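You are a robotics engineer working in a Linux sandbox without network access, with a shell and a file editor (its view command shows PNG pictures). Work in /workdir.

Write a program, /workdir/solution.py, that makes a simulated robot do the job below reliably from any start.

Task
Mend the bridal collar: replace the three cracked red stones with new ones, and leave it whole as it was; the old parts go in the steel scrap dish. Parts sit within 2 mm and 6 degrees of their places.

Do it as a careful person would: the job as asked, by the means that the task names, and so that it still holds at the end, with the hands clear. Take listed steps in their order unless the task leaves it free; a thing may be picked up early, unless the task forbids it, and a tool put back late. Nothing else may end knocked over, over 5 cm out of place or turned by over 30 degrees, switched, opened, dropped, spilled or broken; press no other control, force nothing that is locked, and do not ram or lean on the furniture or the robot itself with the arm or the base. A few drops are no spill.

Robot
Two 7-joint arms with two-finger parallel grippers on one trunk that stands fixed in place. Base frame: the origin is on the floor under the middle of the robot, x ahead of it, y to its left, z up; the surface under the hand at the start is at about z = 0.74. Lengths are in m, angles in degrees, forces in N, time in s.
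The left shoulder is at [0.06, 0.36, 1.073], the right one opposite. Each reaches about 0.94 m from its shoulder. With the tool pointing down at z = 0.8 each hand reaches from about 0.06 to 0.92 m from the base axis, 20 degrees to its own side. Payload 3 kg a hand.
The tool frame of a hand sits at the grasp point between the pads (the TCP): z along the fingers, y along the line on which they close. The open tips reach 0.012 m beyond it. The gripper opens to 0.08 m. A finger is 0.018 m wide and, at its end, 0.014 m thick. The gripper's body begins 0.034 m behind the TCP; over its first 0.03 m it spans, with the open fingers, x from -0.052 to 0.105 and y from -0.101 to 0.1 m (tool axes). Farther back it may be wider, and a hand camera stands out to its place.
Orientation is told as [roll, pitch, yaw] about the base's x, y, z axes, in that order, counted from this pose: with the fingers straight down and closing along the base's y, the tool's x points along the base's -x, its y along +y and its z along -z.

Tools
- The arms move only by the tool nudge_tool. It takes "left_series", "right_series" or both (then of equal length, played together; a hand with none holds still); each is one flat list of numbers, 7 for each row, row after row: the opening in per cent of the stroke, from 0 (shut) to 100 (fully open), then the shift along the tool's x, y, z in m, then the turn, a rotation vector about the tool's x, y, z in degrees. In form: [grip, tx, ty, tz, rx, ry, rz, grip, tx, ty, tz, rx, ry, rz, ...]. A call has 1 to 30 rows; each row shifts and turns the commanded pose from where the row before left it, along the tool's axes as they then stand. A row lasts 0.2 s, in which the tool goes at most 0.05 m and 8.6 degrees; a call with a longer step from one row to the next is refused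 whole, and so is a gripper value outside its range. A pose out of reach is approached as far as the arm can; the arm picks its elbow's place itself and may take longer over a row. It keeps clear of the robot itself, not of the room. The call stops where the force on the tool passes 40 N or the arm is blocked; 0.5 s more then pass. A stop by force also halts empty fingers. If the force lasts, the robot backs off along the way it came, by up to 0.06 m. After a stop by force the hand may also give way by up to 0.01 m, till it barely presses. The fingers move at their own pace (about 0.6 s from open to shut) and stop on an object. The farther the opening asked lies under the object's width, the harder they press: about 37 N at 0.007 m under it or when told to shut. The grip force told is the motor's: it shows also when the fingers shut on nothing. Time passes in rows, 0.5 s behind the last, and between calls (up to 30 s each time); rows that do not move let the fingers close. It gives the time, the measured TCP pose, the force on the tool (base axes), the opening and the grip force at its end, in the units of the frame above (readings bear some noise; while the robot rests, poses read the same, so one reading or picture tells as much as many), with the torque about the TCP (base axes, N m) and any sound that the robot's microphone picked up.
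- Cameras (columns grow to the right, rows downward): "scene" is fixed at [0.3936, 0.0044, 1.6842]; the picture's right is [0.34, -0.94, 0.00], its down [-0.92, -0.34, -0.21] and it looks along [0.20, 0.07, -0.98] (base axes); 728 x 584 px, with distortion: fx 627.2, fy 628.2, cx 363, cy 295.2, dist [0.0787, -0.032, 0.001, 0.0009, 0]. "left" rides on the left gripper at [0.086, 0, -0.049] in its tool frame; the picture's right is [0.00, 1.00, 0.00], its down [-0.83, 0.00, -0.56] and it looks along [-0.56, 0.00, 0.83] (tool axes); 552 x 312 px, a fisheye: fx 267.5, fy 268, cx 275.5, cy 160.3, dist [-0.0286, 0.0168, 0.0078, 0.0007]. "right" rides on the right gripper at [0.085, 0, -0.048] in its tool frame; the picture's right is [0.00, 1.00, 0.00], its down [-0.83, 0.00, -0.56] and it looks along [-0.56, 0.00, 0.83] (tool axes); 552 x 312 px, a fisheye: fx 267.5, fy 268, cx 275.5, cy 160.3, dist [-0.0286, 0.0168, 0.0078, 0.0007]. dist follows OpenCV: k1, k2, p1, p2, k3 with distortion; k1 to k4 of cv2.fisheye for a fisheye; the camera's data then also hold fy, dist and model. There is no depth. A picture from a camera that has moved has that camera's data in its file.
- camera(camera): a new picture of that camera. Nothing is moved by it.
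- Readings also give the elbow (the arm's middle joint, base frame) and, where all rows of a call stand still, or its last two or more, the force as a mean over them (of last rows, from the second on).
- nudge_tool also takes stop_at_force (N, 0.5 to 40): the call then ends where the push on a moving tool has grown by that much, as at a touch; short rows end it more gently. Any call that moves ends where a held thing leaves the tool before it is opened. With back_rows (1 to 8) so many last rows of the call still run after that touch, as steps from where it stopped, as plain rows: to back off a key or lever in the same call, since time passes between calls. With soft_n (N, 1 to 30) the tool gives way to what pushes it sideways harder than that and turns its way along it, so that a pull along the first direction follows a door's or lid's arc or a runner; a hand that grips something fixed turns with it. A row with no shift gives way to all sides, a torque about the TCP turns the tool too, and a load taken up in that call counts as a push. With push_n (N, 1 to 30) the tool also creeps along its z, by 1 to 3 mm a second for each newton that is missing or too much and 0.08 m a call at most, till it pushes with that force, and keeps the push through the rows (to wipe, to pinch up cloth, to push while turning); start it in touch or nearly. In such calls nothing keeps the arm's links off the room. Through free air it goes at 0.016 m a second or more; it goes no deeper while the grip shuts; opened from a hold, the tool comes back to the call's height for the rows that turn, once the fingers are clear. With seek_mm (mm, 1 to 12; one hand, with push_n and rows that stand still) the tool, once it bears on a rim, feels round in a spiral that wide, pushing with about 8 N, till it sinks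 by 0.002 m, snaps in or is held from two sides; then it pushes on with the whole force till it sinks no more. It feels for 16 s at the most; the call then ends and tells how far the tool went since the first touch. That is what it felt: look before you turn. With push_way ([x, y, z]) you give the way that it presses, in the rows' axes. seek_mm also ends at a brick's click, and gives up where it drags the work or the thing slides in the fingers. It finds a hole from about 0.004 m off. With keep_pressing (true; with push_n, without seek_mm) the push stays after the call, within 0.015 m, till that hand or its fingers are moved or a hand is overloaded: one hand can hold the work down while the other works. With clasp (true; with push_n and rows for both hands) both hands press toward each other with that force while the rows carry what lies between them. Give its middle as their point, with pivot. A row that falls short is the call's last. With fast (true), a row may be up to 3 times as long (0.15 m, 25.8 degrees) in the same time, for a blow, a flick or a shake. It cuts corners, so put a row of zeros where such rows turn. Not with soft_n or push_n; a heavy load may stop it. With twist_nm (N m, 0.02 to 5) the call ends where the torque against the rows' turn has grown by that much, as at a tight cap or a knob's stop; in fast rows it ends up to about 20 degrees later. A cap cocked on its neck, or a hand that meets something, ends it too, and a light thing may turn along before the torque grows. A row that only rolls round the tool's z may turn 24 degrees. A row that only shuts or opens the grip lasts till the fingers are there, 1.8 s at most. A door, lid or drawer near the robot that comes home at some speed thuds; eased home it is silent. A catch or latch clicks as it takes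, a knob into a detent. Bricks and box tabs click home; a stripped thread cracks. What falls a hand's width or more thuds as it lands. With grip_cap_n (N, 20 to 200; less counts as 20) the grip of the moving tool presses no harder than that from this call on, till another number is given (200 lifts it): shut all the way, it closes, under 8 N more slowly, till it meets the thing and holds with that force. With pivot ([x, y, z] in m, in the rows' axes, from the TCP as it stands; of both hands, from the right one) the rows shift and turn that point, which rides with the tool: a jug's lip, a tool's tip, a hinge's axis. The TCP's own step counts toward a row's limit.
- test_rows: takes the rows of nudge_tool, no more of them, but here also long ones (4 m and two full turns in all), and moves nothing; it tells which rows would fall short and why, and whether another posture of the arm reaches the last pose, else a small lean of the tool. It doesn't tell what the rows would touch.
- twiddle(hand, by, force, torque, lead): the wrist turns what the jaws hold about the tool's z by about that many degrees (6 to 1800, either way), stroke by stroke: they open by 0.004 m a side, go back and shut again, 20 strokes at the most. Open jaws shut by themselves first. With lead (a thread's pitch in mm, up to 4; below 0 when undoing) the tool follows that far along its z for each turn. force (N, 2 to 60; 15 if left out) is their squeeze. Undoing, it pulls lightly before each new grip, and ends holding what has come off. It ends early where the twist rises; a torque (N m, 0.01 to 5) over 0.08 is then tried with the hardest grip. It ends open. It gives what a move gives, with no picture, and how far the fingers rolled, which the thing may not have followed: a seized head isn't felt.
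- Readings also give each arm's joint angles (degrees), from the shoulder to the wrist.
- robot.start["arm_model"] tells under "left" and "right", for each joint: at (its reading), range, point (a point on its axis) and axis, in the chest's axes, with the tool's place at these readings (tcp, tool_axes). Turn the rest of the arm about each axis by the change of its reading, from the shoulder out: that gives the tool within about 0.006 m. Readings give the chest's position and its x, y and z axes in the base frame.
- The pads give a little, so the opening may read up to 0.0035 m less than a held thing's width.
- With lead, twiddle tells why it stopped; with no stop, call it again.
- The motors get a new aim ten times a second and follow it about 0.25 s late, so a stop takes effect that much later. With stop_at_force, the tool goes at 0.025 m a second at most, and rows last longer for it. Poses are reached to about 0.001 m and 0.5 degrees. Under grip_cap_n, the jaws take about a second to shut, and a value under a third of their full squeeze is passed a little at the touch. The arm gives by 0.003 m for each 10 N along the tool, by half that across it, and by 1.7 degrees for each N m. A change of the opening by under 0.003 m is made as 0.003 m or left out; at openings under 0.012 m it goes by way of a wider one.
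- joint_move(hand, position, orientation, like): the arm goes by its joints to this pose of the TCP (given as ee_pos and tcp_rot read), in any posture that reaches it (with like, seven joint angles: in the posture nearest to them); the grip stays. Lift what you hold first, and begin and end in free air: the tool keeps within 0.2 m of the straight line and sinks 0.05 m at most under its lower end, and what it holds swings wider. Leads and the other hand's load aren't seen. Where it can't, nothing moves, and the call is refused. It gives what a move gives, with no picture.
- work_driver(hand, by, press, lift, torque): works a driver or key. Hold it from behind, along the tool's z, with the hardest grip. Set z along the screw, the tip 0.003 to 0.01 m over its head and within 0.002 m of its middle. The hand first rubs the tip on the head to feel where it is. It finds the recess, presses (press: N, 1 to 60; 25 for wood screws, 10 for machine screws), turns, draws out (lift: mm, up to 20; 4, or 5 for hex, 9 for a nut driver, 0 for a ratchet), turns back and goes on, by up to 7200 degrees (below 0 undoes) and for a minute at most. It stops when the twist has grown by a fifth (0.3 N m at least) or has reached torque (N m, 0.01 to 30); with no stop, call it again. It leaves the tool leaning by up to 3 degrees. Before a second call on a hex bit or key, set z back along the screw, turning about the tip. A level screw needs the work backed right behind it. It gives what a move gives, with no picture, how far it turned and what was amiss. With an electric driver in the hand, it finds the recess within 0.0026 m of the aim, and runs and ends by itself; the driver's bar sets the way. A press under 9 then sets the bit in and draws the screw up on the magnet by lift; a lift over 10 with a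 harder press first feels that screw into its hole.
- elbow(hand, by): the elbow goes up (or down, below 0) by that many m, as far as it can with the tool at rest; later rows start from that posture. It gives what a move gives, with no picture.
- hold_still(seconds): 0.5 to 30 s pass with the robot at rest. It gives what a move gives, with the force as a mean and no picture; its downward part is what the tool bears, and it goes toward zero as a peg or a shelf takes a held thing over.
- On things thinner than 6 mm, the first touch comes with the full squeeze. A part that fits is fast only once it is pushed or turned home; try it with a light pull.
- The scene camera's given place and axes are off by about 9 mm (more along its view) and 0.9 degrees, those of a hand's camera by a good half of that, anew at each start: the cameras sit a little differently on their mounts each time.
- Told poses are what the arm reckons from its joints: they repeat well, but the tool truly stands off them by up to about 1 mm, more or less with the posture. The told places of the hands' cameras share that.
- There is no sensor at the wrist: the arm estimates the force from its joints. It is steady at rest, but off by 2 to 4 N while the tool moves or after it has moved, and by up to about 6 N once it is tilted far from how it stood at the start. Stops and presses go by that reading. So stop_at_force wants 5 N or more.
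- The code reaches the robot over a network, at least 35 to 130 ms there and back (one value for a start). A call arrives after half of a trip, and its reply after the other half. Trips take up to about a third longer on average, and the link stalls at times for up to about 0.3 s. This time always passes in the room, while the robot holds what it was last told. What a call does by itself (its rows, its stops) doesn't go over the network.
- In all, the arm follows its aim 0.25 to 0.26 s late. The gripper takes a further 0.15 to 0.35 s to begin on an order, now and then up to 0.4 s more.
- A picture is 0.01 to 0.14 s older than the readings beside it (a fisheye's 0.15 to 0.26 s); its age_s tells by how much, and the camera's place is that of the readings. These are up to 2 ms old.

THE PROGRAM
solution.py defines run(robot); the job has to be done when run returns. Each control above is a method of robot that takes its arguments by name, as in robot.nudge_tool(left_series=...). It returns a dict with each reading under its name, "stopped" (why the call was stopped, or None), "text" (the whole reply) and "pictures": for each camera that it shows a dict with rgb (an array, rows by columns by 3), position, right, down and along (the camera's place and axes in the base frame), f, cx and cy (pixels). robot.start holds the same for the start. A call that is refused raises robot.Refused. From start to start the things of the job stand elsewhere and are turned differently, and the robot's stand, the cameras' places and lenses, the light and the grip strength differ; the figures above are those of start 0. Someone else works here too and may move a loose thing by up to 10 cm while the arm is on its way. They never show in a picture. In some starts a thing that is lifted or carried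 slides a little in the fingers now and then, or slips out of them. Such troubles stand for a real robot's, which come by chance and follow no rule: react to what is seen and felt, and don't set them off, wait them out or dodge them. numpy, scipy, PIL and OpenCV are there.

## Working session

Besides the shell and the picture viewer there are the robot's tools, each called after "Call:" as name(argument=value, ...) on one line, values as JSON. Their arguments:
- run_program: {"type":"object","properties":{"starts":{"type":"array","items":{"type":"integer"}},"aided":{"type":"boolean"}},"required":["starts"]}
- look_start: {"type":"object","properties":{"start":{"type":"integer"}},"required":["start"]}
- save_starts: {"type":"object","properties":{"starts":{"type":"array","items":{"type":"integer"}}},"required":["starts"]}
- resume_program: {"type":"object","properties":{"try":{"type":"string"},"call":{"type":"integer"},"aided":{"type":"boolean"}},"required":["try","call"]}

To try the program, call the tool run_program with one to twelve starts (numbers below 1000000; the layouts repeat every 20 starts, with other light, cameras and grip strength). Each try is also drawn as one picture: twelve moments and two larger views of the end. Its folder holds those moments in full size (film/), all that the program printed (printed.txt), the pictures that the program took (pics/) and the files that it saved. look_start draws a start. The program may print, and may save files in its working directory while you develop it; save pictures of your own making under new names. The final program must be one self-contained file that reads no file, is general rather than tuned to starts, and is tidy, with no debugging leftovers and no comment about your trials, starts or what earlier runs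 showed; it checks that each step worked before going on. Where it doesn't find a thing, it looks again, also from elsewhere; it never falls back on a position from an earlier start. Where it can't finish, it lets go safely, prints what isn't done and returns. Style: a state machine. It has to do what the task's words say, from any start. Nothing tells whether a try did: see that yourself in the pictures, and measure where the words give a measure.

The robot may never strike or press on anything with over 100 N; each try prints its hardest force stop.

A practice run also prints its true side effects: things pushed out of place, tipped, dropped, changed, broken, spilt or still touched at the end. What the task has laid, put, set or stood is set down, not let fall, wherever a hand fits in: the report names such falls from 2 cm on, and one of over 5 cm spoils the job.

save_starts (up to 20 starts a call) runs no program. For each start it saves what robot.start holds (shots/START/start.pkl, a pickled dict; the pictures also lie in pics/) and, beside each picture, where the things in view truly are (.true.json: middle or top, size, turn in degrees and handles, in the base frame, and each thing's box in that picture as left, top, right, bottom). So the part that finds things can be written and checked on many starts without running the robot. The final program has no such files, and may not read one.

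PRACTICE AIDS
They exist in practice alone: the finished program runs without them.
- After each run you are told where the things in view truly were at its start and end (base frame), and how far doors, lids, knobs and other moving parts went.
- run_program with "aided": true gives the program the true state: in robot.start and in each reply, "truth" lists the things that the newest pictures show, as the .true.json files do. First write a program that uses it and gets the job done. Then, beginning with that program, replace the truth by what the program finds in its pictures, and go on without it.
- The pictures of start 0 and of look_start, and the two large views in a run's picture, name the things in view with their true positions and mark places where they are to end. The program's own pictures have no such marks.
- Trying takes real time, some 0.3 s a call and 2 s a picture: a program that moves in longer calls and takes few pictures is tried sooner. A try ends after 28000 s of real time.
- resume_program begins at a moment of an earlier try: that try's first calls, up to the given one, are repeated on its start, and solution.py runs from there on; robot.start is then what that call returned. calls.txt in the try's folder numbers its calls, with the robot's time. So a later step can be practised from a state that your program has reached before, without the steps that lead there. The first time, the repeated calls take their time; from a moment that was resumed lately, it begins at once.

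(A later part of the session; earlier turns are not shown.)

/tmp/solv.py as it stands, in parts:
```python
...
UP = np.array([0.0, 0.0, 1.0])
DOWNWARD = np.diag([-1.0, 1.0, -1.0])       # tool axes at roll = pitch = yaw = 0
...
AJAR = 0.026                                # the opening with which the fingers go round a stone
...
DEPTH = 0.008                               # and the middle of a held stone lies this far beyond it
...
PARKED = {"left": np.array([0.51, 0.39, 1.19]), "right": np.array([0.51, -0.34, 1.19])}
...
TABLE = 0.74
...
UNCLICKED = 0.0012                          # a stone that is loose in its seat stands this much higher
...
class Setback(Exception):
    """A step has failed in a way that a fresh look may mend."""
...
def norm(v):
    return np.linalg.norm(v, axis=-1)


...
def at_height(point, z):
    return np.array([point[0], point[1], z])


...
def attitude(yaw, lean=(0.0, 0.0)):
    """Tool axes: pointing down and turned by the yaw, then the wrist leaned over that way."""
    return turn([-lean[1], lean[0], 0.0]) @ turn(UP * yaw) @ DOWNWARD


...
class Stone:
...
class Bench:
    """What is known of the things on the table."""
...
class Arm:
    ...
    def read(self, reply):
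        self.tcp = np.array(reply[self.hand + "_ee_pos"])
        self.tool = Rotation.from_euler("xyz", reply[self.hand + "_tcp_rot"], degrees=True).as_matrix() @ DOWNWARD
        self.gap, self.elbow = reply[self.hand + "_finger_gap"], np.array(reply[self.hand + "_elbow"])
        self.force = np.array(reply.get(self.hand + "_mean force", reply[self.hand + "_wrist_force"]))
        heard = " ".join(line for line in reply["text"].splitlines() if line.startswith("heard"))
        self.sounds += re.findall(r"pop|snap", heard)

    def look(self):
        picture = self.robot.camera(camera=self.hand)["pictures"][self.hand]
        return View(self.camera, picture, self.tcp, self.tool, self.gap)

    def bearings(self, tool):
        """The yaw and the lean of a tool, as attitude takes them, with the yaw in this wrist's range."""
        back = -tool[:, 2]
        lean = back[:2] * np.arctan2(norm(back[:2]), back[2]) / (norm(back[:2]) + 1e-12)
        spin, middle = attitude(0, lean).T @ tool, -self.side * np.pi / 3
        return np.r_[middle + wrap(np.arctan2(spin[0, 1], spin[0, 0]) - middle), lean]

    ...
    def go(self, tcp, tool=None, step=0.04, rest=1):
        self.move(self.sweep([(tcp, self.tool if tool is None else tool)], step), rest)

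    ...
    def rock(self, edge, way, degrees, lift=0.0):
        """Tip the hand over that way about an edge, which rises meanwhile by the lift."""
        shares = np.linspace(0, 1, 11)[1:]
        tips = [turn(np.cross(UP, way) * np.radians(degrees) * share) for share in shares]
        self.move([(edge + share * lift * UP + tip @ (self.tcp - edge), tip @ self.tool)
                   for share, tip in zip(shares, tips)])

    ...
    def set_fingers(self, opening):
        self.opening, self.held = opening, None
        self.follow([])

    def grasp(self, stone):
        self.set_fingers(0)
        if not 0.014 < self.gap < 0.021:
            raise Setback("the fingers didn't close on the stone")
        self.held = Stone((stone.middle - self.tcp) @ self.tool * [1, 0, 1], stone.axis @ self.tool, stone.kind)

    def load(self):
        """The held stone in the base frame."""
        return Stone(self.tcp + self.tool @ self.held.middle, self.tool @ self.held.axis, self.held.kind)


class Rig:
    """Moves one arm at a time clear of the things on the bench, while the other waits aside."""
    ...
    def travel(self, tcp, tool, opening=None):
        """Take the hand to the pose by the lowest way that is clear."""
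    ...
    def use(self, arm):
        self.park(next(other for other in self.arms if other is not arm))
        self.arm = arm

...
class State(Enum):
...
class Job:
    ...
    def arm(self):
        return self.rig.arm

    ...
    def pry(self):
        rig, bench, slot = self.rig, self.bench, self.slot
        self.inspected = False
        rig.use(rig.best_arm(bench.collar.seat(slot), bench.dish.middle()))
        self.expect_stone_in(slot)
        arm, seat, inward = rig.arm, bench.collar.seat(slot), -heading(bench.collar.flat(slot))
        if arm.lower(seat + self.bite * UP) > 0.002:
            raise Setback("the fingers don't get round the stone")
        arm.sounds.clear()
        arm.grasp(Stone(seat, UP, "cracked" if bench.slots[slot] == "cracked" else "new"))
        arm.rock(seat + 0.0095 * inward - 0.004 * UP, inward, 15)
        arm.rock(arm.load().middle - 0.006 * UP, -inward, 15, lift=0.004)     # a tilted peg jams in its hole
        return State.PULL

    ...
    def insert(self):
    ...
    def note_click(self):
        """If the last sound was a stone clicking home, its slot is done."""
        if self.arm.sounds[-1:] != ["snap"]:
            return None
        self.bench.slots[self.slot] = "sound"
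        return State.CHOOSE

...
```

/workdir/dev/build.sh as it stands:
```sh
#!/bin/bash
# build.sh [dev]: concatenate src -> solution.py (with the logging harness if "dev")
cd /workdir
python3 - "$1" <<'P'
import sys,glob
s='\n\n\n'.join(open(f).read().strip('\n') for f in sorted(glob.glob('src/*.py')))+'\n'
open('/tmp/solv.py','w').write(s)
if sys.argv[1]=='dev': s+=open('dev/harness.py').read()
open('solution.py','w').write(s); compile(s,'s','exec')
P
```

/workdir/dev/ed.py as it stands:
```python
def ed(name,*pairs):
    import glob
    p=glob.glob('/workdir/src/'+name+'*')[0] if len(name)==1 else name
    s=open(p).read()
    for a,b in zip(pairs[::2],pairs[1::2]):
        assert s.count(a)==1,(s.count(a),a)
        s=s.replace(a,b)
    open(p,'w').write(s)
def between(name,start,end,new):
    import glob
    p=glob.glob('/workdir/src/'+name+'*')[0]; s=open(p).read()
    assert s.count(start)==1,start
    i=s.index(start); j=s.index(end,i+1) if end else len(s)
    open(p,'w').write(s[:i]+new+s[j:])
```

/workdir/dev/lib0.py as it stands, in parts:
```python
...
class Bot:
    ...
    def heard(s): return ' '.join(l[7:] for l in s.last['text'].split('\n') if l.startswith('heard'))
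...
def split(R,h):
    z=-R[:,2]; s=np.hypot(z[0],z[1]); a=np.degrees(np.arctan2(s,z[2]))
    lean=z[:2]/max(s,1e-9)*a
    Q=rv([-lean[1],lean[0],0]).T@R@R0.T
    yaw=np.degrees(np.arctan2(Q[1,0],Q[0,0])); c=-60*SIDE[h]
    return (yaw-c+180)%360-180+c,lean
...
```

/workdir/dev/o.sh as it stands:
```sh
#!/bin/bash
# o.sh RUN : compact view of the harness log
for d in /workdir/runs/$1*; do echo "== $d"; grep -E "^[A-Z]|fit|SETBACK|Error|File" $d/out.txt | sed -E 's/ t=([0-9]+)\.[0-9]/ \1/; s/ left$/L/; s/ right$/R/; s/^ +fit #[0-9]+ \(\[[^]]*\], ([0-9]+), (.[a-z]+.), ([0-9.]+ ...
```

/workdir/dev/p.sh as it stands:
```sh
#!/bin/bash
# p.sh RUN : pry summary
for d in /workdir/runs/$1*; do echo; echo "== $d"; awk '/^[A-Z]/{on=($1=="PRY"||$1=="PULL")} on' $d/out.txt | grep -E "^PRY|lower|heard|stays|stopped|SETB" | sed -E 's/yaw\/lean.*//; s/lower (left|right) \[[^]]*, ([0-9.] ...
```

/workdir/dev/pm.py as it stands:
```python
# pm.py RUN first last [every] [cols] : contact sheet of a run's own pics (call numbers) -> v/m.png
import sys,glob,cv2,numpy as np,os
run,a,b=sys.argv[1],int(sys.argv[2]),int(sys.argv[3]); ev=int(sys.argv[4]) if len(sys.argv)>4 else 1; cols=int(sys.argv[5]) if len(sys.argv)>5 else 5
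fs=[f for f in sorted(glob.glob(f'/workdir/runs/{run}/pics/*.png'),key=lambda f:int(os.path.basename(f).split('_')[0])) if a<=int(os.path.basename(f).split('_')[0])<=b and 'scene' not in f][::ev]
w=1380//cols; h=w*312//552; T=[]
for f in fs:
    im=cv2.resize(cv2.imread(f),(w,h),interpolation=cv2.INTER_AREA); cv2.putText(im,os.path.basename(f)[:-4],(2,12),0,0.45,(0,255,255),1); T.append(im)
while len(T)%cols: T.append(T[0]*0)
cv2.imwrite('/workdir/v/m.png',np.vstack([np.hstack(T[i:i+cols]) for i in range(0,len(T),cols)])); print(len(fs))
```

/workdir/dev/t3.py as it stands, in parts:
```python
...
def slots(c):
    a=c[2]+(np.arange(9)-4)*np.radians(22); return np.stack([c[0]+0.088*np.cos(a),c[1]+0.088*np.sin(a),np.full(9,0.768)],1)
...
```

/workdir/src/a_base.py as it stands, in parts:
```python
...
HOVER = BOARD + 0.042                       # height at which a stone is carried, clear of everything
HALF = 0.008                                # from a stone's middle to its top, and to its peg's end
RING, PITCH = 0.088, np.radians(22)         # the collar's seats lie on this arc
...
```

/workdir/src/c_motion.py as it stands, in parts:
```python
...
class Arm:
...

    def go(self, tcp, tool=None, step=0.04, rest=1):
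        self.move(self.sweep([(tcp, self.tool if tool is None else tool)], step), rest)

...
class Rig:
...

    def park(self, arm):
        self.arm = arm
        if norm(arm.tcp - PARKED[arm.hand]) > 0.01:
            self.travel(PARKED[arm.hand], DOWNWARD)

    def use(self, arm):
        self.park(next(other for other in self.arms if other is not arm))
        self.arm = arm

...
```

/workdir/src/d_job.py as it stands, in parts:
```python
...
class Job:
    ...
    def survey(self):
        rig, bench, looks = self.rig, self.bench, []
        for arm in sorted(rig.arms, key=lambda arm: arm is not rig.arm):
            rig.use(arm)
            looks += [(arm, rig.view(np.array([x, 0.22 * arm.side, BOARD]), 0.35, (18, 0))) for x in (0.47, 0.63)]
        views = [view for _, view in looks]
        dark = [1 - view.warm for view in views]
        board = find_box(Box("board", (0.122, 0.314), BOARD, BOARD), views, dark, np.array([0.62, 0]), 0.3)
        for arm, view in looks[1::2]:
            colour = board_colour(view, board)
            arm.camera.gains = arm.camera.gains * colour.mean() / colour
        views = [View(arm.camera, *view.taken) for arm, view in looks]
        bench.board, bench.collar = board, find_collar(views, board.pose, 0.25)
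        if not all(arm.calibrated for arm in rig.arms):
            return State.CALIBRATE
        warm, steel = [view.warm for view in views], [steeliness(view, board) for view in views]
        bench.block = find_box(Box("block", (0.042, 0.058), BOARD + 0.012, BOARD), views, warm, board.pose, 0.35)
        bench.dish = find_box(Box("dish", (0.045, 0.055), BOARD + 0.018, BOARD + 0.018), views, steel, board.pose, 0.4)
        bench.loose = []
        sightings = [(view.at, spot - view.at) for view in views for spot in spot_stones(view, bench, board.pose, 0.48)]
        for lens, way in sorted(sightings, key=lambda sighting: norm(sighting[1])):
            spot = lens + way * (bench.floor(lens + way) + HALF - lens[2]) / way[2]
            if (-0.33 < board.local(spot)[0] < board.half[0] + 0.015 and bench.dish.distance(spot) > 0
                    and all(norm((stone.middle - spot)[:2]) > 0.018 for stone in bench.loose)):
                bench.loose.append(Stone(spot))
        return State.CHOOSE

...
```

```bash
cd /workdir && dev/p.sh 031; dev/o.sh 031
```

```text
== /workdir/runs/031_start11

PRY t=102.9 #33 right  z 766.3 off [0.0, 0.7, 0.6]   124.4 ['heard: pop'] [679.3, 93.7, 768.7] [0.1, 0.2, -4.3] gap 0.0168  stays #36 2 {4: 0.1, 5: 0.2} 
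PRY t=232.8 #48 left  z 766.3 off [0.4, -0.2, -0.1]   251.2 ['heard: pop'] [647.8, 40.6, 768.4] [0.8, -2.7, 4.6] gap 0.0168  stays #50 4 {5: 0.8, 6: 0.7, 7: 0.5} 
PRY t=321.2 #58 left  z 766.3 off [-0.2, -0.3, 0.2]   340.3 ['heard: pop'] [716.7, -55.3, 768.6] [0.9, -1.5, 1.0] gap 0.0168  stays #60 8 {6: 0.3, 7: 0.3} 
== /workdir/runs/031_start12

PRY t=114.7 #33 right  z 766.3 off [0.1, -0.3, 0.6]   124.7 ['heard: pop'] [639.4, -12.6, 766.8] [0.24, 1.16, 2.37] gap 0.017  127.5 ['heard: snap'] [641.0, -15.1, 769.4] [-0.3, -0.2, 2.1] gap 0.0182  stays #35 2 {}  z 767.5 off [0.7, 0.1, 0.3]   !! SETBACK PULL the collar comes up with the stone #35 
PRY t=153.4 #40 left  z 767.0 off [-0.2, 0.8, 0.2]   176.3 ['heard: pop'] [641.7, -14.8, 769.7] [-0.1, -0.8, 1.4] gap 0.0168  stays #42 2 {3: 0.1, 4: 0.3, 5: 0.4} 
PRY t=254.4 #50 left  z 767.0 off [-0.1, -0.2, 0.7]   270.8 ['heard: pop'] [612.2, -73.3, 766.6] [-0.35, 0.98, 1.89] gap 0.017  stays #52 4 {5: 0.3, 6: 0.2, 7: 0.1} 
PRY t=349.2 #60 left  z 767.0 off [0.0, -0.3, 0.3]   366.6 ['heard: pop'] [692.8, -165.4, 767.5] [-0.55, 0.26, 1.99] gap 0.0168  369.4 ['heard: snap'] [695.1, -162.8, 770.4] [-1.3, -0.2, 4.8] gap 0.018  stays #62 8 {6: 1.9}  375.5 [] STOP [692.7, -165.5, 778.7] [1.4, -0.7, 1.1] gap 0.0168  379.3 [] STOP [693.1, -165.7, 768.0] [0.4, -0.4, 1.3] gap 0.0168  z 767.5 off [0.6, 0.3, 0.5]   !! SETBACK PULL the collar comes up with the stone #62 
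PRY t=395.4 #67 left  z 767.5 off [0.2, 0.8, -0.7]   416.0 ['heard: pop'] [694.2, -163.2, 769.5] [0.3, 1.4, 5.2] gap 0.0168  stays #69 8 {6: 0.1, 7: 0.7} 
== /workdir/runs/031_start14

PRY t=112.3 #33 right  z 766.3 off [-0.8, 0.5, 0.6]   128.4 ['heard: pop'] [708.6, 103.2, 767.0] [2.48, 0.7, -2.26] gap 0.0169  131.2 ['heard: snap'] [711.5, 100.3, 770.0] [0.7, -0.4, 0.2] gap 0.0177  stays #35 2 {4: 7.2}  z 767.5 off [-0.1, -0.2, 0.3]   !! SETBACK PULL the collar comes up with the stone #35 
PRY t=155.3 #40 right  z 767.0 off [0.0, 0.3, -0.3]   174.3 ['heard: pop'] [710.5, 100.3, 769.7] [0.4, -0.5, -1.2] gap 0.0166  stays #42 2 {3: 0.2, 4: 0.4, 5: 0.1} 
PRY t=320.0 #58 left  z 767.0 off [-0.2, 0.2, 0.5]   339.7 ['heard: pop'] [686.8, 40.9, 770.3] [-1.7, 0.6, 0.8] gap 0.0166  stays #60 4 {5: 0.4, 6: 0.3, 7: 0.5} 
PRY t=405.8 #68 left  z 767.0 off [0.3, 0.0, -0.4]   425.3 ['heard: pop'] [767.2, -42.5, 768.7] [0.6, 0.5, 1.4] gap 0.0166  stays #70 8 {6: 0.3, 7: 0.4} == /workdir/runs/031_start11
SURV0#0L CALI12#4R CALI30#11R SURV54#18L INSP68#22R PRY102#33R PULL127#35L STAG129#37L EXAM143#37L (0 'cracked' 0.47|0) PICK160#40R SCRA172#41R EXAM185#42R (0 'new' 0.03|0) PICK195#45L INSE206#46L PRES217#47L PRY232#48L PULL253#49R SCRA256#51R EXAM268#52R (0 'new' 0.06|0) PICK280#55L INSE295#56L PRES305#57L PRY321#58L PULL343#59R SCRA345#61R EXAM361#62R (0 'new' 0.07|0) PICK372#65L STAG383#66L EXAM397#66L (0 'new' 0.04|0) PICK412#69R INSE423#70R PRES436#71R INSP451#72R END 492 elbows 0.4172 0.3841 
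== /workdir/runs/031_start12
SURV0#0L CALI13#4R CALI34#11R SURV60#18L INSP75#22R PRY114#33R PULL130#34R   !! SETBACK PULL the collar comes up with the stone #35 RECO137#36R SURV140#36R PRY153#40L PULL179#41R SCRA182#43R EXAM197#44R (0 'new' 0.07|0) PICK209#47L INSE223#48L PRES237#49L PRY254#50L PULL276#51R SCRA279#53R EXAM294#54R (0 'new' 0.06|0) PICK305#57L INSE320#58L PRES332#59L PRY349#60L PULL372#61R   !! SETBACK PULL the collar comes up with the stone #62 RECO380#63R SURV383#63R PRY395#67L PULL418#68R SCRA422#70R EXAM440#71R (0 'new' 0.06|0) PICK454#74L STAG465#75L EXAM481#75L (0 'new' 0.04|0) PICK502#78R INSE513#79R PRES525#80R INSP542#81R END 586 elbows 0.416 0.4179 
== /workdir/runs/031_start14
SURV0#0L CALI12#4R CALI29#11R SURV54#18L INSP68#22R PRY112#33R PULL133#34L   !! SETBACK PULL the collar comes up with the stone #35 RECO140#36L SURV143#36L PRY155#40R PULL177#41L STAG179#43L EXAM195#43L (0 'cracked' 0.46|0) PICK212#46R SCRA225#47R EXAM239#48R (40 'new' 0.0|39) PICK249#51L STAG261#52L EXAM274#52L (0 'new' 0.06|0) PICK281#55L INSE292#56L PRES304#57L PRY320#58L PULL342#59R SCRA345#61R EXAM356#62R (0 'new' 0.04|0) PICK366#65L INSE377#66L PRES389#67L PRY405#68L PULL428#69R SCRA430#71R EXAM446#72R (0 'new' 0.02|0) PICK456#75L STAG467#76L EXAM478#76L (0 'new' 0.05|0) PICK491#79R INSE503#80R PRES514#81R INSP533#82R END 578 elbows 0.444 0.3958 
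```

```bash
cd /workdir/dev && cat > /tmp/e.py <<'E'
from ed import *
ed('d','''        arm.sounds.clear()
        arm.grasp(Stone(seat, UP, "cracked" if bench.slots[slot] == "cracked" else "new"))
        arm.rock(seat + 0.0095 * inward - 0.004 * UP, inward, 15)
''','''        stone = Stone(seat, UP, "cracked" if bench.slots[slot] == "cracked" else "new")
        arm.sounds.clear()
        arm.grasp(stone)
        if arm.heard("pop"):        # the squeeze alone has loosened it: take it anew, above the seat
            arm.set_fingers(AJAR)
            arm.go(arm.tcp + (DEPTH + UNCLICKED - self.bite) * UP)
            arm.grasp(replace(stone, middle=seat + UNCLICKED * UP))
            return State.PULL
        arm.rock(seat + 0.0095 * inward - 0.004 * UP, inward, 15)
        if arm.heard("snap"):
            arm.set_fingers(AJAR)
            raise Setback("the stone has snapped back into its seat")
''','''if self.arm.sounds[-1:] != ["snap"]:''','''if not self.arm.heard("snap"):''')
ed('c','''    def look(self):''','''    def heard(self, sound):
        """Whether this was the last sound."""
        return self.sounds[-1:] == [sound]

    def look(self):''')
E
python3 -c "import sys; sys.path.insert(0,'.'); exec(open('/tmp/e.py').read())" && cd .. && dev/build.sh dev; for d in runs/02[79]* runs/03[01]*; do echo "$d $(grep -m1 -o 'board \[[^]]*\]' $d/out.txt) $(tail -1 $d/out.txt)"; grep ELBOW $d/out.txt | sort -t, -k2,2n | head -2; done
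```

```text
runs/027_start3 board [682.1, 99.1, -1.1] END t=662.1 elbows 0.4171 0.3711
runs/027_start4 board [631.7, 58.1, 27.4] END t=469.5 elbows 0.4711 0.365
runs/027_start5 board [633.2, 99.4, -0.8] END t=526.0 elbows 0.4039 0.3729
runs/027_start6 board [633.2, 49.9, -0.4] END t=462.8 elbows 0.4349 0.363
runs/027_start7 board [682.3, 50.0, 1.2] END t=516.4 elbows 0.421 0.4468
    ELBOW INSPECT [38.9, -446.8, 1387.1] [508.6, -339.7, 1190.6] [0.0, -0.0, 0.0]
    ELBOW INSPECT [34.3, -422.0, 1393.1] [509.1, -340.0, 1190.3] [0.0, -0.0, 0.0]
runs/029_start109 board [631.3, 50.4, -0.7] END t=516.5 elbows 0.4567 0.3622
runs/030_start11 board [681.8, 50.1, 0.4] END t=726.3 elbows 0.393 0.3769
runs/030_start12 board [680.5, -52.7, 24.3] END t=480.4 elbows 0.442 0.397
    ELBOW PRY [33.1, -397.0, 1396.1] [510.2, -340.3, 1190.3] [0.0, -0.0, -0.0]
    ELBOW SURVEY [33.1, -397.0, 1396.1] [510.4, -340.1, 1190.3] [0.0, -0.0, -0.0]
runs/030_start14 board [731.9, 50.1, -1.8] END t=570.9 elbows 0.4341 0.388
runs/031_start11 board [682.2, 49.2, -0.6] END t=492.3 elbows 0.4172 0.3841
runs/031_start12 board [680.6, -52.7, 23.5] END t=586.4 elbows 0.416 0.4179
    ELBOW SCRAP [303.9, -417.9, 1281.9] [647.6, -286.7, 799.5] [91.0, -0.0, 0.0]
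    ELBOW SCRAP [304.0, -415.1, 1283.0] [647.5, -286.7, 800.5] [91.0, -0.0, 0.0]
runs/031_start14 board [732.3, 49.9, -0.8] END t=578.3 elbows 0.444 0.3958
    ELBOW EXAMINE [35.0, -395.8, 1396.9] [511.8, -339.0, 1191.2] [0.0, 0.0, 0.0]
    ELBOW PRY [35.0, -395.8, 1396.9] [511.6, -338.2, 1191.1] [0.0, 0.0, 0.0]
```

```bash
cd /workdir && cp /tmp/solv.py solution.py && cat >> solution.py <<'E'

def run(robot):
    rig=Rig(robot,Bench()); arm=rig.arms[1]
    def say(t): print(t,np.round(arm.elbow*1000).astype(int).tolist(),round(np.degrees(arm.bearings(arm.tool)[0])))
    def up(): arm.read(robot.elbow(hand='right',by=0.3)); say('  up')
    rig.arm=rig.arms[0]; rig.arm.go(PARKED['left'],DOWNWARD)
    W=np.array([0.64,-0.12,0.9]); P=PARKED['right']
    arm.go(P,DOWNWARD); say('park'); up()
    arm.go(P,attitude(np.radians(45))); say('rot+45 at park'); up()
    arm.go(P,DOWNWARD); say('rot-45 at park'); up()
    arm.go(W,DOWNWARD); say('to W'); up()
    arm.go(P,DOWNWARD); say('to P'); up()
    arm.go(W,attitude(np.radians(120))); say('to W+120'); up()
    arm.go(W,DOWNWARD); say('rot-120 at W'); up()
    arm.go(W,attitude(np.radians(120))); say('rot+120 at W'); up()
    arm.go(P,attitude(np.radians(120))); say('to P at 120'); up()
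    arm.go(W,attitude(np.radians(120))); say('to W at 120'); up()
    arm.go(P,DOWNWARD); say('to P -120'); up()
    W=np.array([0.5,0.1,0.9])
    arm.go(W,DOWNWARD); say('to W2'); up()
    arm.go(P,DOWNWARD); say('to P'); up()
E
```

```text
(no output)
```

Call:
run_program(starts=[12], aided=true)

```text
start 12: the program ran to its end; ended at 57 s after 29 calls; force stops 0; side effects: none; picture: runs/032_start12/film.png
truly, at the start (base frame, m): bridal collar middle [0.681, -0.076, 0.752], turned -93.0 degrees; red stone middle [0.701, 0.012, 0.76], turned -93.0 degrees; white stone middle [0.668, 0.006, 0.76], turned -93.0 degrees; red stone middle [0.605, 0.28, 0.748], turned 151.0 degrees; green stone middle [0.62, -0.04, 0.76], turned -93.0 degrees; red stone middle [0.719, 0.226, 0.757], turned -113.0 degrees; green stone middle [0.617, -0.106, 0.76], turned -93.0 degrees; red stone middle [0.634, -0.135, 0.76], turned -93.0 degrees; white stone middle [0.661, -0.155, 0.76], turned -93.0 degrees; red stone middle [0.626, 0.228, 0.757], turned -61.0 degrees; cracked red stone middle [0.64, -0.012, 0.76], turned -93.0 degrees; cracked red stone middle [0.612, -0.072, 0.76], turned -93.0 degrees; cracked red stone middle [0.693, -0.164, 0.76], turned -93.0 degrees; dish top [0.648, -0.259, 0.753], turned -89.0 degrees; purple stone middle [0.659, 0.133, 0.765], turned 91.0 degrees; steel scrap dish middle [0.648, -0.259, 0.758], turned -89.0 degrees
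truly, at the end (base frame, m): bridal collar middle [0.681, -0.076, 0.752], turned -93.0 degrees; red stone middle [0.701, 0.012, 0.76], turned -93.0 degrees; white stone middle [0.668, 0.006, 0.76], turned -93.0 degrees; red stone middle [0.605, 0.28, 0.748], turned 151.0 degrees; green stone middle [0.62, -0.04, 0.76], turned -93.0 degrees; red stone middle [0.719, 0.226, 0.757], turned -113.0 degrees; green stone middle [0.617, -0.106, 0.76], turned -93.0 degrees; red stone middle [0.634, -0.135, 0.76], turned -93.0 degrees; white stone middle [0.661, -0.155, 0.76], turned -93.0 degrees; red stone middle [0.626, 0.228, 0.757], turned -61.0 degrees; cracked red stone middle [0.64, -0.012, 0.76], turned -93.0 degrees; cracked red stone middle [0.612, -0.072, 0.76], turned -93.0 degrees; cracked red stone middle [0.693, -0.164, 0.76], turned -93.0 degrees; dish top [0.648, -0.259, 0.753], turned -89.0 degrees
park [30, -361, 1398] 0
  up [30, -361, 1398] 0
rot+45 at park [30, -371, 1398] 45
  up [30, -371, 1398] 45
rot-45 at park [30, -360, 1398] 0
  up [30, -360, 1398] 0
to W [263, -297, 1321] 0
  up [263, -297, 1321] 0
to P [28, -359, 1398] 0
  up [28, -359, 1398] 0
to W+120 [264, -299, 1321] 120
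  up [264, -299, 1321] 120
rot-120 at W [247, -260, 1321] 0
  up [247, -260, 1321] 0
rot+120 at W [263, -300, 1321] 120
  up [263, -300, 1321] 120
to P at 120 [30, -357, 1398] 120
  up [31, -357, 1398] 120
to W at 120 [264, -300, 1321] 120
  up [264, -300, 1321] 120
to P -120 [28, -358, 1398] 0
  up [28, -358, 1398] 0
to W2 [243, -236, 1313] 0
  up [243, -236, 1313] 0
to P [31, -357, 1398] 0
  up [32, -357, 1398] 0
```

```bash
cd /workdir && cp /tmp/solv.py solution.py && cat >> solution.py <<'E'

def run(robot):
    rig=Rig(robot,Bench()); arm=rig.arms[1]; like=robot.start['right_joint angles']
    def say(t,r=None): print(t,np.round(arm.elbow*1000).astype(int).tolist(),np.round(arm.tcp*1000).tolist(),r and (r['time_s'],r['right_joint angles'],r['stopped']))
    def el(by): r=robot.elbow(hand='right',by=by); arm.read(r); say('  elbow %g'%by,r)
    def park(): r=robot.joint_move(hand='right',position=P.tolist(),orientation=[0,0,0],like=like); arm.read(r); say('JM',r)
    rig.arm=rig.arms[0]; rig.arm.go(PARKED['left'],DOWNWARD)
    W=np.array([0.64,-0.12,0.95]); P=PARKED['right']; print(like)
    park()
    arm.go(W,attitude(np.radians(150),(0.3,0.3))); say('W'); el(-0.03); el(0.3); park()
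    arm.go(W+[0.05,0.2,0],attitude(np.radians(-60),(-0.3,-0.3))); say('W'); el(-0.03); park()
    arm.go(W+[0.05,0.2,0],attitude(np.radians(190),(-0.3,0.3))); say('W'); park()
    arm.go(P+[0,0,-0.05]); say('down')
E
```

```text
(no output)
```

Call:
run_program(starts=[12], aided=true)

```text
start 12: the program ran to its end; ended at 36 s after 14 calls; force stops 0; side effects: none; picture: runs/033_start12/film.png
truly, at the start (base frame, m): bridal collar middle [0.681, -0.076, 0.752], turned -93.0 degrees; red stone middle [0.701, 0.012, 0.76], turned -93.0 degrees; white stone middle [0.668, 0.006, 0.76], turned -93.0 degrees; red stone middle [0.605, 0.28, 0.748], turned 151.0 degrees; green stone middle [0.62, -0.04, 0.76], turned -93.0 degrees; red stone middle [0.719, 0.226, 0.757], turned -113.0 degrees; green stone middle [0.617, -0.106, 0.76], turned -93.0 degrees; red stone middle [0.634, -0.135, 0.76], turned -93.0 degrees; white stone middle [0.661, -0.155, 0.76], turned -93.0 degrees; red stone middle [0.626, 0.228, 0.757], turned -61.0 degrees; cracked red stone middle [0.64, -0.012, 0.76], turned -93.0 degrees; cracked red stone middle [0.612, -0.072, 0.76], turned -93.0 degrees; cracked red stone middle [0.693, -0.164, 0.76], turned -93.0 degrees; dish top [0.648, -0.259, 0.753], turned -89.0 degrees; purple stone middle [0.659, 0.133, 0.765], turned 91.0 degrees; steel scrap dish middle [0.648, -0.259, 0.758], turned -89.0 degrees
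truly, at the end (base frame, m): bridal collar middle [0.681, -0.076, 0.752], turned -93.0 degrees; red stone middle [0.701, 0.012, 0.76], turned -93.0 degrees; white stone middle [0.668, 0.006, 0.76], turned -93.0 degrees; red stone middle [0.605, 0.28, 0.748], turned 151.0 degrees; green stone middle [0.62, -0.04, 0.76], turned -93.0 degrees; red stone middle [0.719, 0.226, 0.757], turned -113.0 degrees; green stone middle [0.617, -0.106, 0.76], turned -93.0 degrees; red stone middle [0.634, -0.135, 0.76], turned -93.0 degrees; white stone middle [0.661, -0.155, 0.76], turned -93.0 degrees; red stone middle [0.626, 0.228, 0.757], turned -61.0 degrees; cracked red stone middle [0.64, -0.012, 0.76], turned -93.0 degrees; cracked red stone middle [0.612, -0.072, 0.76], turned -93.0 degrees; cracked red stone middle [0.693, -0.164, 0.76], turned -93.0 degrees; dish top [0.648, -0.259, 0.753], turned -89.0 degrees; steel scrap dish middle [0.648, -0.259, 0.758], turned -89.0 degrees
[4.6, -14.7, 4.6, 137.8, 1.4, 56.9, 8.3]
JM [29, -361, 1398] [510.0, -341.0, 1190.0] (4.3, [2.0, -20.0, 0.4, 122.3, 0.2, 77.6, 2.3], None)
W [298, -278, 1281] [640.0, -119.0, 949.0] None
  elbow -0.03 [332, -341, 1253] [640.0, -120.0, 949.0] (11.1, [-9.1, 46.0, 48.3, 81.3, -36.0, 92.9, -106.3], None)
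  elbow 0.3 [305, -291, 1278] [640.0, -120.0, 949.0] (12.6, [8.8, 37.3, 21.5, 82.6, -19.4, 86.9, -115.6], None)
JM [29, -358, 1398] [510.0, -340.0, 1190.0] (16.2, [0.7, -20.0, 1.6, 122.3, 0.6, 77.7, 2.4], None)
W [282, -237, 1279] [687.0, 81.0, 949.0] None
  elbow -0.03 [327, -304, 1252] [687.0, 81.0, 949.0] (21.3, [0.3, 45.2, 41.6, 90.8, -39.4, 33.3, 115.9], None)
JM [30, -360, 1398] [510.0, -340.0, 1190.0] (24.9, [1.6, -19.9, 0.8, 122.2, 0.5, 77.8, 2.0], None)
W [302, -197, 1221] [691.0, 78.0, 948.0] None
JM [31, -360, 1398] [510.0, -340.0, 1190.0] (34.9, [1.9, -19.8, 0.5, 122.0, 0.3, 77.9, 2.4], None)
down [34, -360, 1399] [510.0, -339.0, 1140.0] None
```

```bash
cd /workdir && python3 - <<'E'
import pickle,glob,numpy as np
for f in sorted(glob.glob('shots/*/start.pkl'))[:22]:
    s=pickle.load(open(f,'rb')); print(f.split('/')[1],np.round(s['right_joint angles']).astype(int).tolist(),s['right_elbow'][1],np.round(s['left_joint angles']).astype(int).tolist(),s['left_elbow'][1],s['right_ee_pos'][2],s['left_ee_pos'][2])
E
cd dev; cat > /tmp/e.py <<'E'
from ed import *
between('c','    def park(self, arm):','    def use(self, arm):','''    def park(self, arm):
        self.arm, place = arm, PARKED[arm.hand]
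        if norm(arm.tcp - place) > 0.01:
            if arm.tcp[2] < ALOFT:
                self.travel(at_height(0.8 * arm.tcp + 0.2 * place, ALOFT), attitude(arm.bearings(arm.tool)[0]))
            arm.unwind(place)

''')
ed('c','''    def go(self, tcp''','''    def unwind(self, tcp):
        """Go there by the joints, into a posture like that of the start, with the elbow straight up."""
        reply = self.robot.joint_move(hand=self.hand, position=tcp.tolist(), orientation=[0, 0, 0],
                                      like=self.robot.start[self.hand + "_joint angles"])
        self.read(reply)
        if reply["stopped"]:
            raise Setback(f"the {self.hand} arm was {reply['stopped']}")

    def go(self, tcp''')
ed('a','''HALF = 0.008 ''','''ALOFT = TABLE + 0.19                        # height at which a hand may swing freely
HALF = 0.008 ''')
ed('d','''        for arm in sorted(rig.arms, key=lambda arm: arm is not rig.arm):
            rig.use(arm)
''','''        for arm in rig.arms:
            rig.use(arm)
''')
E
python3 -c "import sys; sys.path.insert(0,'.'); exec(open('/tmp/e.py').read())" && cd .. && dev/build.sh dev
```

```text
0 [12, -14, 9, 143, 3, 50, 19] -0.3458 [2, -14, 5, 133, 1, 62, 6] 0.3531 1.0098 1.0815
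1 [18, -1, 4, 129, 0, 52, 23] -0.33 [8, -13, 6, 133, 2, 60, 13] 0.3501 1.0133 1.0729
10 [5, 3, 2, 127, 0, 50, 7] -0.3489 [16, -13, 7, 131, 2, 62, 22] 0.349 0.9955 1.0838
11 [5, -3, 3, 128, 0, 56, 8] -0.3501 [6, 7, 5, 116, -1, 57, 12] 0.3389 1.037 1.03
12 [5, -15, 5, 138, 1, 57, 8] -0.3531 [19, 21, 3, 86, -1, 72, 22] 0.2951 1.0518 1.0903
13 [6, -9, 5, 132, 1, 58, 10] -0.3501 [7, -11, 6, 132, 1, 58, 12] 0.3491 1.0553 1.0588
14 [7, -12, 7, 132, 2, 60, 13] -0.3482 [6, 5, 3, 111, 0, 64, 9] 0.3439 1.0725 1.0822
15 [6, -4, 2, 125, 0, 59, 8] -0.351 [8, 13, 4, 109, -1, 59, 13] 0.3321 1.0611 1.027
16 [3, 2, 0, 129, 0, 49, 2] -0.356 [19, 18, 2, 92, -1, 69, 22] 0.298 0.9906 1.0815
17 [6, -8, 5, 129, 1, 59, 11] -0.3479 [4, 0, 2, 132, 0, 48, 6] 0.3509 1.0611 0.9901
18 [9, -1, 4, 130, 0, 51, 13] -0.3419 [6, -21, 8, 143, 4, 57, 12] 0.352 1.0066 1.0522
19 [6, -14, 6, 133, 2, 60, 11] -0.351 [11, 18, 5, 107, -2, 55, 17] 0.32 1.0727 0.9909
2 [5, 2, 0, 114, 0, 63, 5] -0.352 [17, 10, 4, 103, -1, 68, 21] 0.3151 1.0796 1.0926
3 [16, -6, 6, 124, 1, 63, 21] -0.34 [6, -6, 5, 133, 1, 53, 10] 0.3479 1.0884 1.0209
4 [12, 11, 6, 112, -1, 57, 19] -0.3218 [3, -16, 5, 140, 2, 56, 7] 0.3541 1.0214 1.0468
5 [19, 6, 5, 111, -1, 63, 25] -0.315 [3, -22, 5, 156, 2, 47, 6] 0.356 1.07 0.9873
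6 [8, 9, 5, 118, -1, 53, 13] -0.3351 [14, -11, 7, 143, 2, 47, 19] 0.3452 1.0008 0.9904
7 [19, -6, 5, 140, 1, 46, 24] -0.3371 [6, -12, 6, 135, 1, 56, 11] 0.3501 0.9832 1.0488
8 [15, -4, 5, 131, 0, 54, 20] -0.338 [7, -22, 7, 153, 3, 49, 11] 0.356 1.027 1.0012
9 [6, 8, 5, 116, -1, 56, 12] -0.3391 [5, -20, 8, 142, 3, 57, 11] 0.351 1.0233 1.0511
```

Call:
run_program(starts=[13,15,17,18,19], aided=true)

```text
start 13: the program ran to its end; ended at 408 s after 299 calls; force stops 0; side effects: none; picture: runs/034_start13/film.png
truly, at the start (base frame, m): bridal collar middle [0.652, 0.012, 0.752], turned -93.0 degrees; red stone middle [0.674, 0.099, 0.76], turned -93.0 degrees; white stone middle [0.641, 0.094, 0.76], turned -93.0 degrees; red stone middle [0.542, 0.189, 0.757], turned -174.0 degrees; green stone middle [0.592, 0.049, 0.76], turned -93.0 degrees; red stone middle [0.636, 0.274, 0.757], turned 80.0 degrees; green stone middle [0.588, -0.017, 0.76], turned -93.0 degrees; red stone middle [0.605, -0.046, 0.76], turned -93.0 degrees; white stone middle [0.631, -0.067, 0.76], turned -93.0 degrees; red stone middle [0.519, 0.23, 0.757], turned -36.0 degrees; cracked red stone middle [0.612, 0.076, 0.76], turned -93.0 degrees; cracked red stone middle [0.584, 0.017, 0.76], turned -93.0 degrees; cracked red stone middle [0.663, -0.076, 0.76], turned -93.0 degrees; dish top [0.595, -0.205, 0.753], turned -90.0 degrees; pink stone middle [0.575, 0.205, 0.765], turned 90.0 degrees; purple stone middle [0.615, 0.187, 0.765], turned 90.0 degrees
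truly, at the end (base frame, m): bridal collar middle [0.652, 0.013, 0.752], turned -94.0 degrees; red stone middle [0.674, 0.1, 0.76], turned -94.0 degrees; white stone middle [0.64, 0.094, 0.76], turned -94.0 degrees; red stone middle [0.583, 0.017, 0.76], turned 93.0 degrees; green stone middle [0.592, 0.05, 0.76], turned -94.0 degrees; red stone middle [0.663, -0.076, 0.76], turned 166.0 degrees; green stone middle [0.588, -0.016, 0.76], turned -94.0 degrees; red stone middle [0.604, -0.045, 0.76], turned -94.0 degrees; white stone middle [0.631, -0.066, 0.76], turned -94.0 degrees; red stone middle [0.612, 0.077, 0.76], turned -10.0 degrees; cracked red stone middle [0.595, -0.231, 0.761], turned -30.0 degrees; cracked red stone middle [0.595, -0.203, 0.761], turned -90.0 degrees; cracked red stone middle [0.595, -0.176, 0.761], turned 30.0 degrees; dish top [0.595, -0.205, 0.753], turned -90.0 degrees
The collar is mended, and the cracked stones are in the dish.

start 15: the program ran to its end; ended at 549 s after 382 calls; force stops 0; side effects: none; picture: runs/034_start15/film.png
truly, at the start (base frame, m): bridal collar middle [0.661, 0.035, 0.752], turned -77.0 degrees; red stone middle [0.658, 0.125, 0.76], turned -77.0 degrees; white stone middle [0.627, 0.11, 0.76], turned -77.0 degrees; red stone middle [0.671, 0.311, 0.757], turned -103.0 degrees; green stone middle [0.593, 0.054, 0.76], turned -77.0 degrees; red stone middle [0.477, 0.29, 0.748], turned 139.0 degrees; green stone middle [0.608, -0.01, 0.76], turned -77.0 degrees; red stone middle [0.632, -0.034, 0.76], turned -77.0 degrees; white stone middle [0.663, -0.046, 0.76], turned -77.0 degrees; red stone middle [0.576, 0.377, 0.749], turned 29.0 degrees; cracked red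 stone middle [0.605, 0.086, 0.76], turned -77.0 degrees; cracked red stone middle [0.594, 0.02, 0.76], turned -77.0 degrees; cracked red stone middle [0.696, -0.047, 0.76], turned -77.0 degrees; dish top [0.595, -0.155, 0.753], turned -90.0 degrees; purple stone middle [0.615, 0.237, 0.765], turned 90.0 degrees; pink stone middle [0.575, 0.255, 0.765], turned 90.0 degrees
truly, at the end (base frame, m): bridal collar middle [0.658, 0.036, 0.752], turned -77.0 degrees; red stone middle [0.655, 0.125, 0.76], turned -77.0 degrees; white stone middle [0.624, 0.111, 0.76], turned -77.0 degrees; red stone middle [0.591, 0.021, 0.76], turned -179.0 degrees; green stone middle [0.59, 0.055, 0.76], turned -77.0 degrees; red stone middle [0.602, 0.086, 0.76], turned -96.0 degrees; green stone middle [0.605, -0.01, 0.76], turned -77.0 degrees; red stone middle [0.629, -0.033, 0.76], turned -77.0 degrees; white stone middle [0.66, -0.046, 0.76], turned -77.0 degrees; red stone middle [0.693, -0.046, 0.76], turned 138.0 degrees; cracked red stone middle [0.595, -0.155, 0.761], turned -29.0 degrees; cracked red stone middle [0.595, -0.128, 0.761], turned -90.0 degrees; cracked red stone middle [0.595, -0.181, 0.761], turned 30.0 degrees; dish top [0.595, -0.155, 0.753], turned -90.0 degrees; pink stone middle [0.575, 0.255, 0.765], turned 90.0 degrees
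Pick: the fingers don't get round the stone.
The collar is mended, and the cracked stones are in the dish.

start 17: the program ran to its end; ended at 505 s after 355 calls; force stops 0; side effects: none; picture: runs/034_start17/film.png
truly, at the start (base frame, m): bridal collar middle [0.756, 0.048, 0.752], turned -78.0 degrees; red stone middle [0.754, 0.137, 0.76], turned -78.0 degrees; white stone middle [0.723, 0.123, 0.76], turned -78.0 degrees; red stone middle [0.592, 0.119, 0.748], turned -49.0 degrees; green stone middle [0.688, 0.067, 0.76], turned -78.0 degrees; red stone middle [0.628, 0.235, 0.757], turned 173.0 degrees; green stone middle [0.702, 0.003, 0.76], turned -78.0 degrees; red stone middle [0.725, -0.021, 0.76], turned -78.0 degrees; white stone middle [0.756, -0.034, 0.76], turned -78.0 degrees; red stone middle [0.655, 0.359, 0.757], turned -93.0 degrees; cracked red stone middle [0.7, 0.099, 0.76], turned -78.0 degrees; cracked red stone middle [0.689, 0.034, 0.76], turned -78.0 degrees; cracked red stone middle [0.79, -0.035, 0.76], turned -78.0 degrees; dish top [0.695, -0.155, 0.753], turned -90.0 degrees; pink stone middle [0.675, 0.255, 0.765], turned 90.0 degrees; stone holder middle [0.695, 0.255, 0.755], turned -90.0 degrees
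truly, at the end (base frame, m): bridal collar middle [0.745, 0.043, 0.752], turned -81.0 degrees; red stone middle [0.747, 0.133, 0.76], turned -81.0 degrees; white stone middle [0.716, 0.12, 0.76], turned -81.0 degrees; red stone middle [0.677, 0.032, 0.76], turned -131.0 degrees; green stone middle [0.678, 0.066, 0.76], turned -81.0 degrees; red stone middle [0.691, 0.097, 0.76], turned -148.0 degrees; green stone middle [0.688, 0.001, 0.76], turned -81.0 degrees; red stone middle [0.711, -0.024, 0.76], turned -81.0 degrees; white stone middle [0.741, -0.039, 0.76], turned -81.0 degrees; red stone middle [0.774, -0.041, 0.76], turned -144.0 degrees; cracked red stone middle [0.695, -0.182, 0.761], turned -173.0 degrees; cracked red stone middle [0.695, -0.153, 0.761], turned -89.0 degrees; cracked red stone middle [0.695, -0.127, 0.761], turned 30.0 degrees; dish top [0.695, -0.155, 0.753], turned -90.0 degrees
The collar is mended, and the cracked stones are in the dish.

start 18: the program ran to its end; ended at 437 s after 317 calls; force stops 0; side effects: none; picture: runs/034_start18/film.png
truly, at the start (base frame, m): bridal collar middle [0.625, 0.046, 0.752], turned -95.0 degrees; red stone middle [0.648, 0.132, 0.76], turned -95.0 degrees; white stone middle [0.615, 0.127, 0.76], turned -95.0 degrees; red stone middle [0.443, 0.025, 0.748], turned 172.0 degrees; green stone middle [0.565, 0.084, 0.76], turned -95.0 degrees; red stone middle [0.498, 0.079, 0.749], turned 169.0 degrees; green stone middle [0.56, 0.018, 0.76], turned -95.0 degrees; red stone middle [0.576, -0.011, 0.76], turned -95.0 degrees; white stone middle [0.602, -0.033, 0.76], turned -95.0 degrees; red stone middle [0.546, 0.384, 0.748], turned -63.0 degrees; cracked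 red stone middle [0.586, 0.11, 0.76], turned -95.0 degrees; cracked red stone middle [0.556, 0.052, 0.76], turned -95.0 degrees; cracked red stone middle [0.634, -0.043, 0.76], turned -95.0 degrees; dish top [0.595, -0.155, 0.753], turned -90.0 degrees; steel scrap dish middle [0.595, -0.155, 0.758], turned -90.0 degrees; pink stone middle [0.575, 0.255, 0.765], turned 90.0 degrees
truly, at the end (base frame, m): bridal collar middle [0.624, 0.047, 0.752], turned -95.0 degrees; red stone middle [0.649, 0.133, 0.76], turned -95.0 degrees; white stone middle [0.615, 0.128, 0.76], turned -95.0 degrees; red stone middle [0.632, -0.042, 0.76], turned -105.0 degrees; green stone middle [0.565, 0.085, 0.76], turned -95.0 degrees; red stone middle [0.586, 0.112, 0.76], turned -123.0 degrees; green stone middle [0.559, 0.02, 0.76], turned -95.0 degrees; red stone middle [0.575, -0.01, 0.76], turned -95.0 degrees; white stone middle [0.601, -0.032, 0.76], turned -95.0 degrees; red stone middle [0.556, 0.053, 0.76], turned -68.0 degrees; cracked red stone middle [0.594, -0.154, 0.761], turned 150.0 degrees; cracked red stone middle [0.594, -0.129, 0.761], turned -90.0 degrees; cracked red stone middle [0.595, -0.183, 0.761], turned -150.0 degrees; dish top [0.595, -0.155, 0.753], turned -90.0 degrees; pink stone middle [0.575, 0.255, 0.765], turned 90.0 degrees
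The collar is mended, and the cracked stones are in the dish.

start 19: the program ran to its end; ended at 537 s after 392 calls; force stops 0; side effects: none; picture: runs/034_start19/film.png
truly, at the start (base frame, m): bridal collar middle [0.641, -0.061, 0.752], turned -86.0 degrees; red stone middle [0.65, 0.028, 0.76], turned -86.0 degrees; white stone middle [0.618, 0.018, 0.76], turned -86.0 degrees; red stone middle [0.687, 0.199, 0.757], turned -123.0 degrees; green stone middle [0.576, -0.033, 0.76], turned -86.0 degrees; red stone middle [0.647, 0.256, 0.757], turned -128.0 degrees; green stone middle [0.581, -0.099, 0.76], turned -86.0 degrees; red stone middle [0.601, -0.125, 0.76], turned -86.0 degrees; white stone middle [0.63, -0.143, 0.76], turned -86.0 degrees; red stone middle [0.491, -0.12, 0.749], turned 9.0 degrees; cracked red stone middle [0.592, -0.003, 0.76], turned -86.0 degrees; cracked red stone middle [0.572, -0.066, 0.76], turned -86.0 degrees; cracked red stone middle [0.663, -0.148, 0.76], turned -86.0 degrees; dish top [0.583, -0.245, 0.753], turned -92.0 degrees; purple stone middle [0.619, 0.146, 0.765], turned 88.0 degrees; pink stone middle [0.58, 0.165, 0.765], turned 88.0 degrees
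truly, at the end (base frame, m): bridal collar middle [0.64, -0.06, 0.752], turned -86.0 degrees; red stone middle [0.65, 0.03, 0.76], turned -86.0 degrees; white stone middle [0.618, 0.02, 0.76], turned -86.0 degrees; red stone middle [0.572, -0.064, 0.76], turned -88.0 degrees; green stone middle [0.576, -0.031, 0.76], turned -86.0 degrees; red stone middle [0.663, -0.146, 0.76], turned 53.0 degrees; green stone middle [0.58, -0.097, 0.76], turned -86.0 degrees; red stone middle [0.601, -0.123, 0.76], turned -86.0 degrees; white stone middle [0.629, -0.141, 0.76], turned -86.0 degrees; red stone middle [0.592, -0.001, 0.76], turned -125.0 degrees; cracked red stone middle [0.583, -0.272, 0.761], turned -32.0 degrees; cracked red stone middle [0.584, -0.243, 0.761], turned -91.0 degrees; cracked red stone middle [0.584, -0.217, 0.761], turned 28.0 degrees; dish top [0.583, -0.245, 0.753], turned -92.0 degrees
Pick: the stone isn't where it was.
The collar is mended, and the cracked stones are in the dish.
```

```bash
cd /workdir && dev/p.sh 034 | sed -E 's/z 76[0-9.]+ off \[[^]]*\]//; s/\[[0-9., -]*\] \[[0-9., -]*\]//'; echo; tail -qn1 runs/034*/out.txt; grep -B8 -A1 SETBACK runs/034*/out.txt | cut -d- -f3- | cut -c1-200
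```

```text
== /workdir/runs/034_start13

PRY t=111.0 #33 right     123.1 ['heard: pop']  gap 0.0171  stays #35 2 {4: 0.2, 5: 0.2} 
PRY t=190.0 #43 left     208.9 ['heard: pop']  gap 0.0171  stays #45 4 {5: 0.5, 6: 0.6, 7: 0.7} 
PRY t=275.3 #53 left     293.5 ['heard: pop']  gap 0.0171  stays #55 8 {6: 0.2, 7: 0.5} 
== /workdir/runs/034_start15

PRY t=117.1 #33 left     128.8 ['heard: pop']  gap 0.0168  stays #35 2 {0: 0.2, 1: 0.1} 
PRY t=272.3 #51 left     284.5 ['heard: pop']  gap 0.0167  stays #53 4 {1: 0.3, 2: 0.4, 3: 0.4} 
PRY t=388.5 #69 left     407.1 ['heard: pop']  gap 0.0168  stays #71 8 {6: 0.3, 7: 0.4} 
== /workdir/runs/034_start17

PRY t=112.5 #33 right     131.9 ['heard: pop']  gap 0.0172  stays #35 2 {4: 0.4, 5: 0.1} 
PRY t=244.7 #47 left     264.4 ['heard: pop']  gap 0.0172  stays #49 4 {5: 0.4, 6: 0.4} 
PRY t=331.9 #57 left     352.4 ['heard: pop']  gap 0.017  stays #59 8 {6: 0.3, 7: 0.3} 
== /workdir/runs/034_start18

PRY t=97.4 #33 left     112.3 ['heard: pop']  gap 0.0171  stays #35 2 {3: 0.3, 4: 0.9, 5: 0.5} 
PRY t=216.1 #47 left     230.3 ['heard: pop']  gap 0.0171  stays #49 4 {1: 0.2, 2: 0.2, 3: 0.2} 
PRY t=296.8 #57 left     308.4 ['heard: pop']  gap 0.0168  stays #59 8 {6: 0.8, 7: 1.5} 
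== /workdir/runs/034_start19

PRY t=98.5 #33 right     109.9 ['heard: pop']  gap 0.0168  stays #35 2 {4: 0.5, 5: 0.2} 
PRY t=221.7 #47 left     240.3 ['heard: pop']  gap 0.0164  stays #49 4 {5: 0.1, 6: 0.2, 7: 0.2} 
PRY t=340.0 #65 left     359.0 ['heard: pop']  gap 0.0168  stays #67 8 {6: 0.3, 7: 0.3} 
END t=407.9 elbows 0.388 0.3631
END t=548.7 elbows 0.477 0.363
END t=504.9 elbows 0.3778 0.363
END t=437.4 elbows 0.375 0.365
END t=536.5 elbows 0.3659 0.3872

127.6, 768.3] off [0.7, -0.1, 0.1] yaw/lean [-90.0, -0.0, -0.0] held [0.1, -0.0, 7.3] F [0.3, -1.6, 2.1] q [49.1, 55.3, -8.6, 79.9, 9.6, 45.5, -52.5]
153.8, 7.7] [[595.0, -155.0, 753.0]] [[0.2, 28.5], [-0.0, -1.5]]



1.1, -2.2, 1.4] gap 0.0258
92.0, 1.0, 30.0] held None F [-1.1, -2.2, 1.4] q [-38.2, 34.9, 29.1, 127.0, 24.9, 31.8, -126.5]
runs/034_start15/out.txt:  !! SETBACK PICK the fingers don't get round the stone #58



244.5, 767.8] off [0.3, 0.3, 0.4] yaw/lean [88.0, -0.0, -0.0] held [-0.2, -0.0, 6.8] F [1.3, 1.0, 1.9] q [2.3, 31.1, 8.7, 127.9, -11.6, 21.6, -67.2]
245.1, -38.6] [[583.0, -245.0, 753.0]] [[1.1, -28.5], [1.5, 0.1]]


46.6] [([600.0, 165.0, 755.0], -92.0)]

25.0, 1.0], 90)
runs/034_start19/out.txt:  !! SETBACK PICK the stone isn't where it was #54
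```

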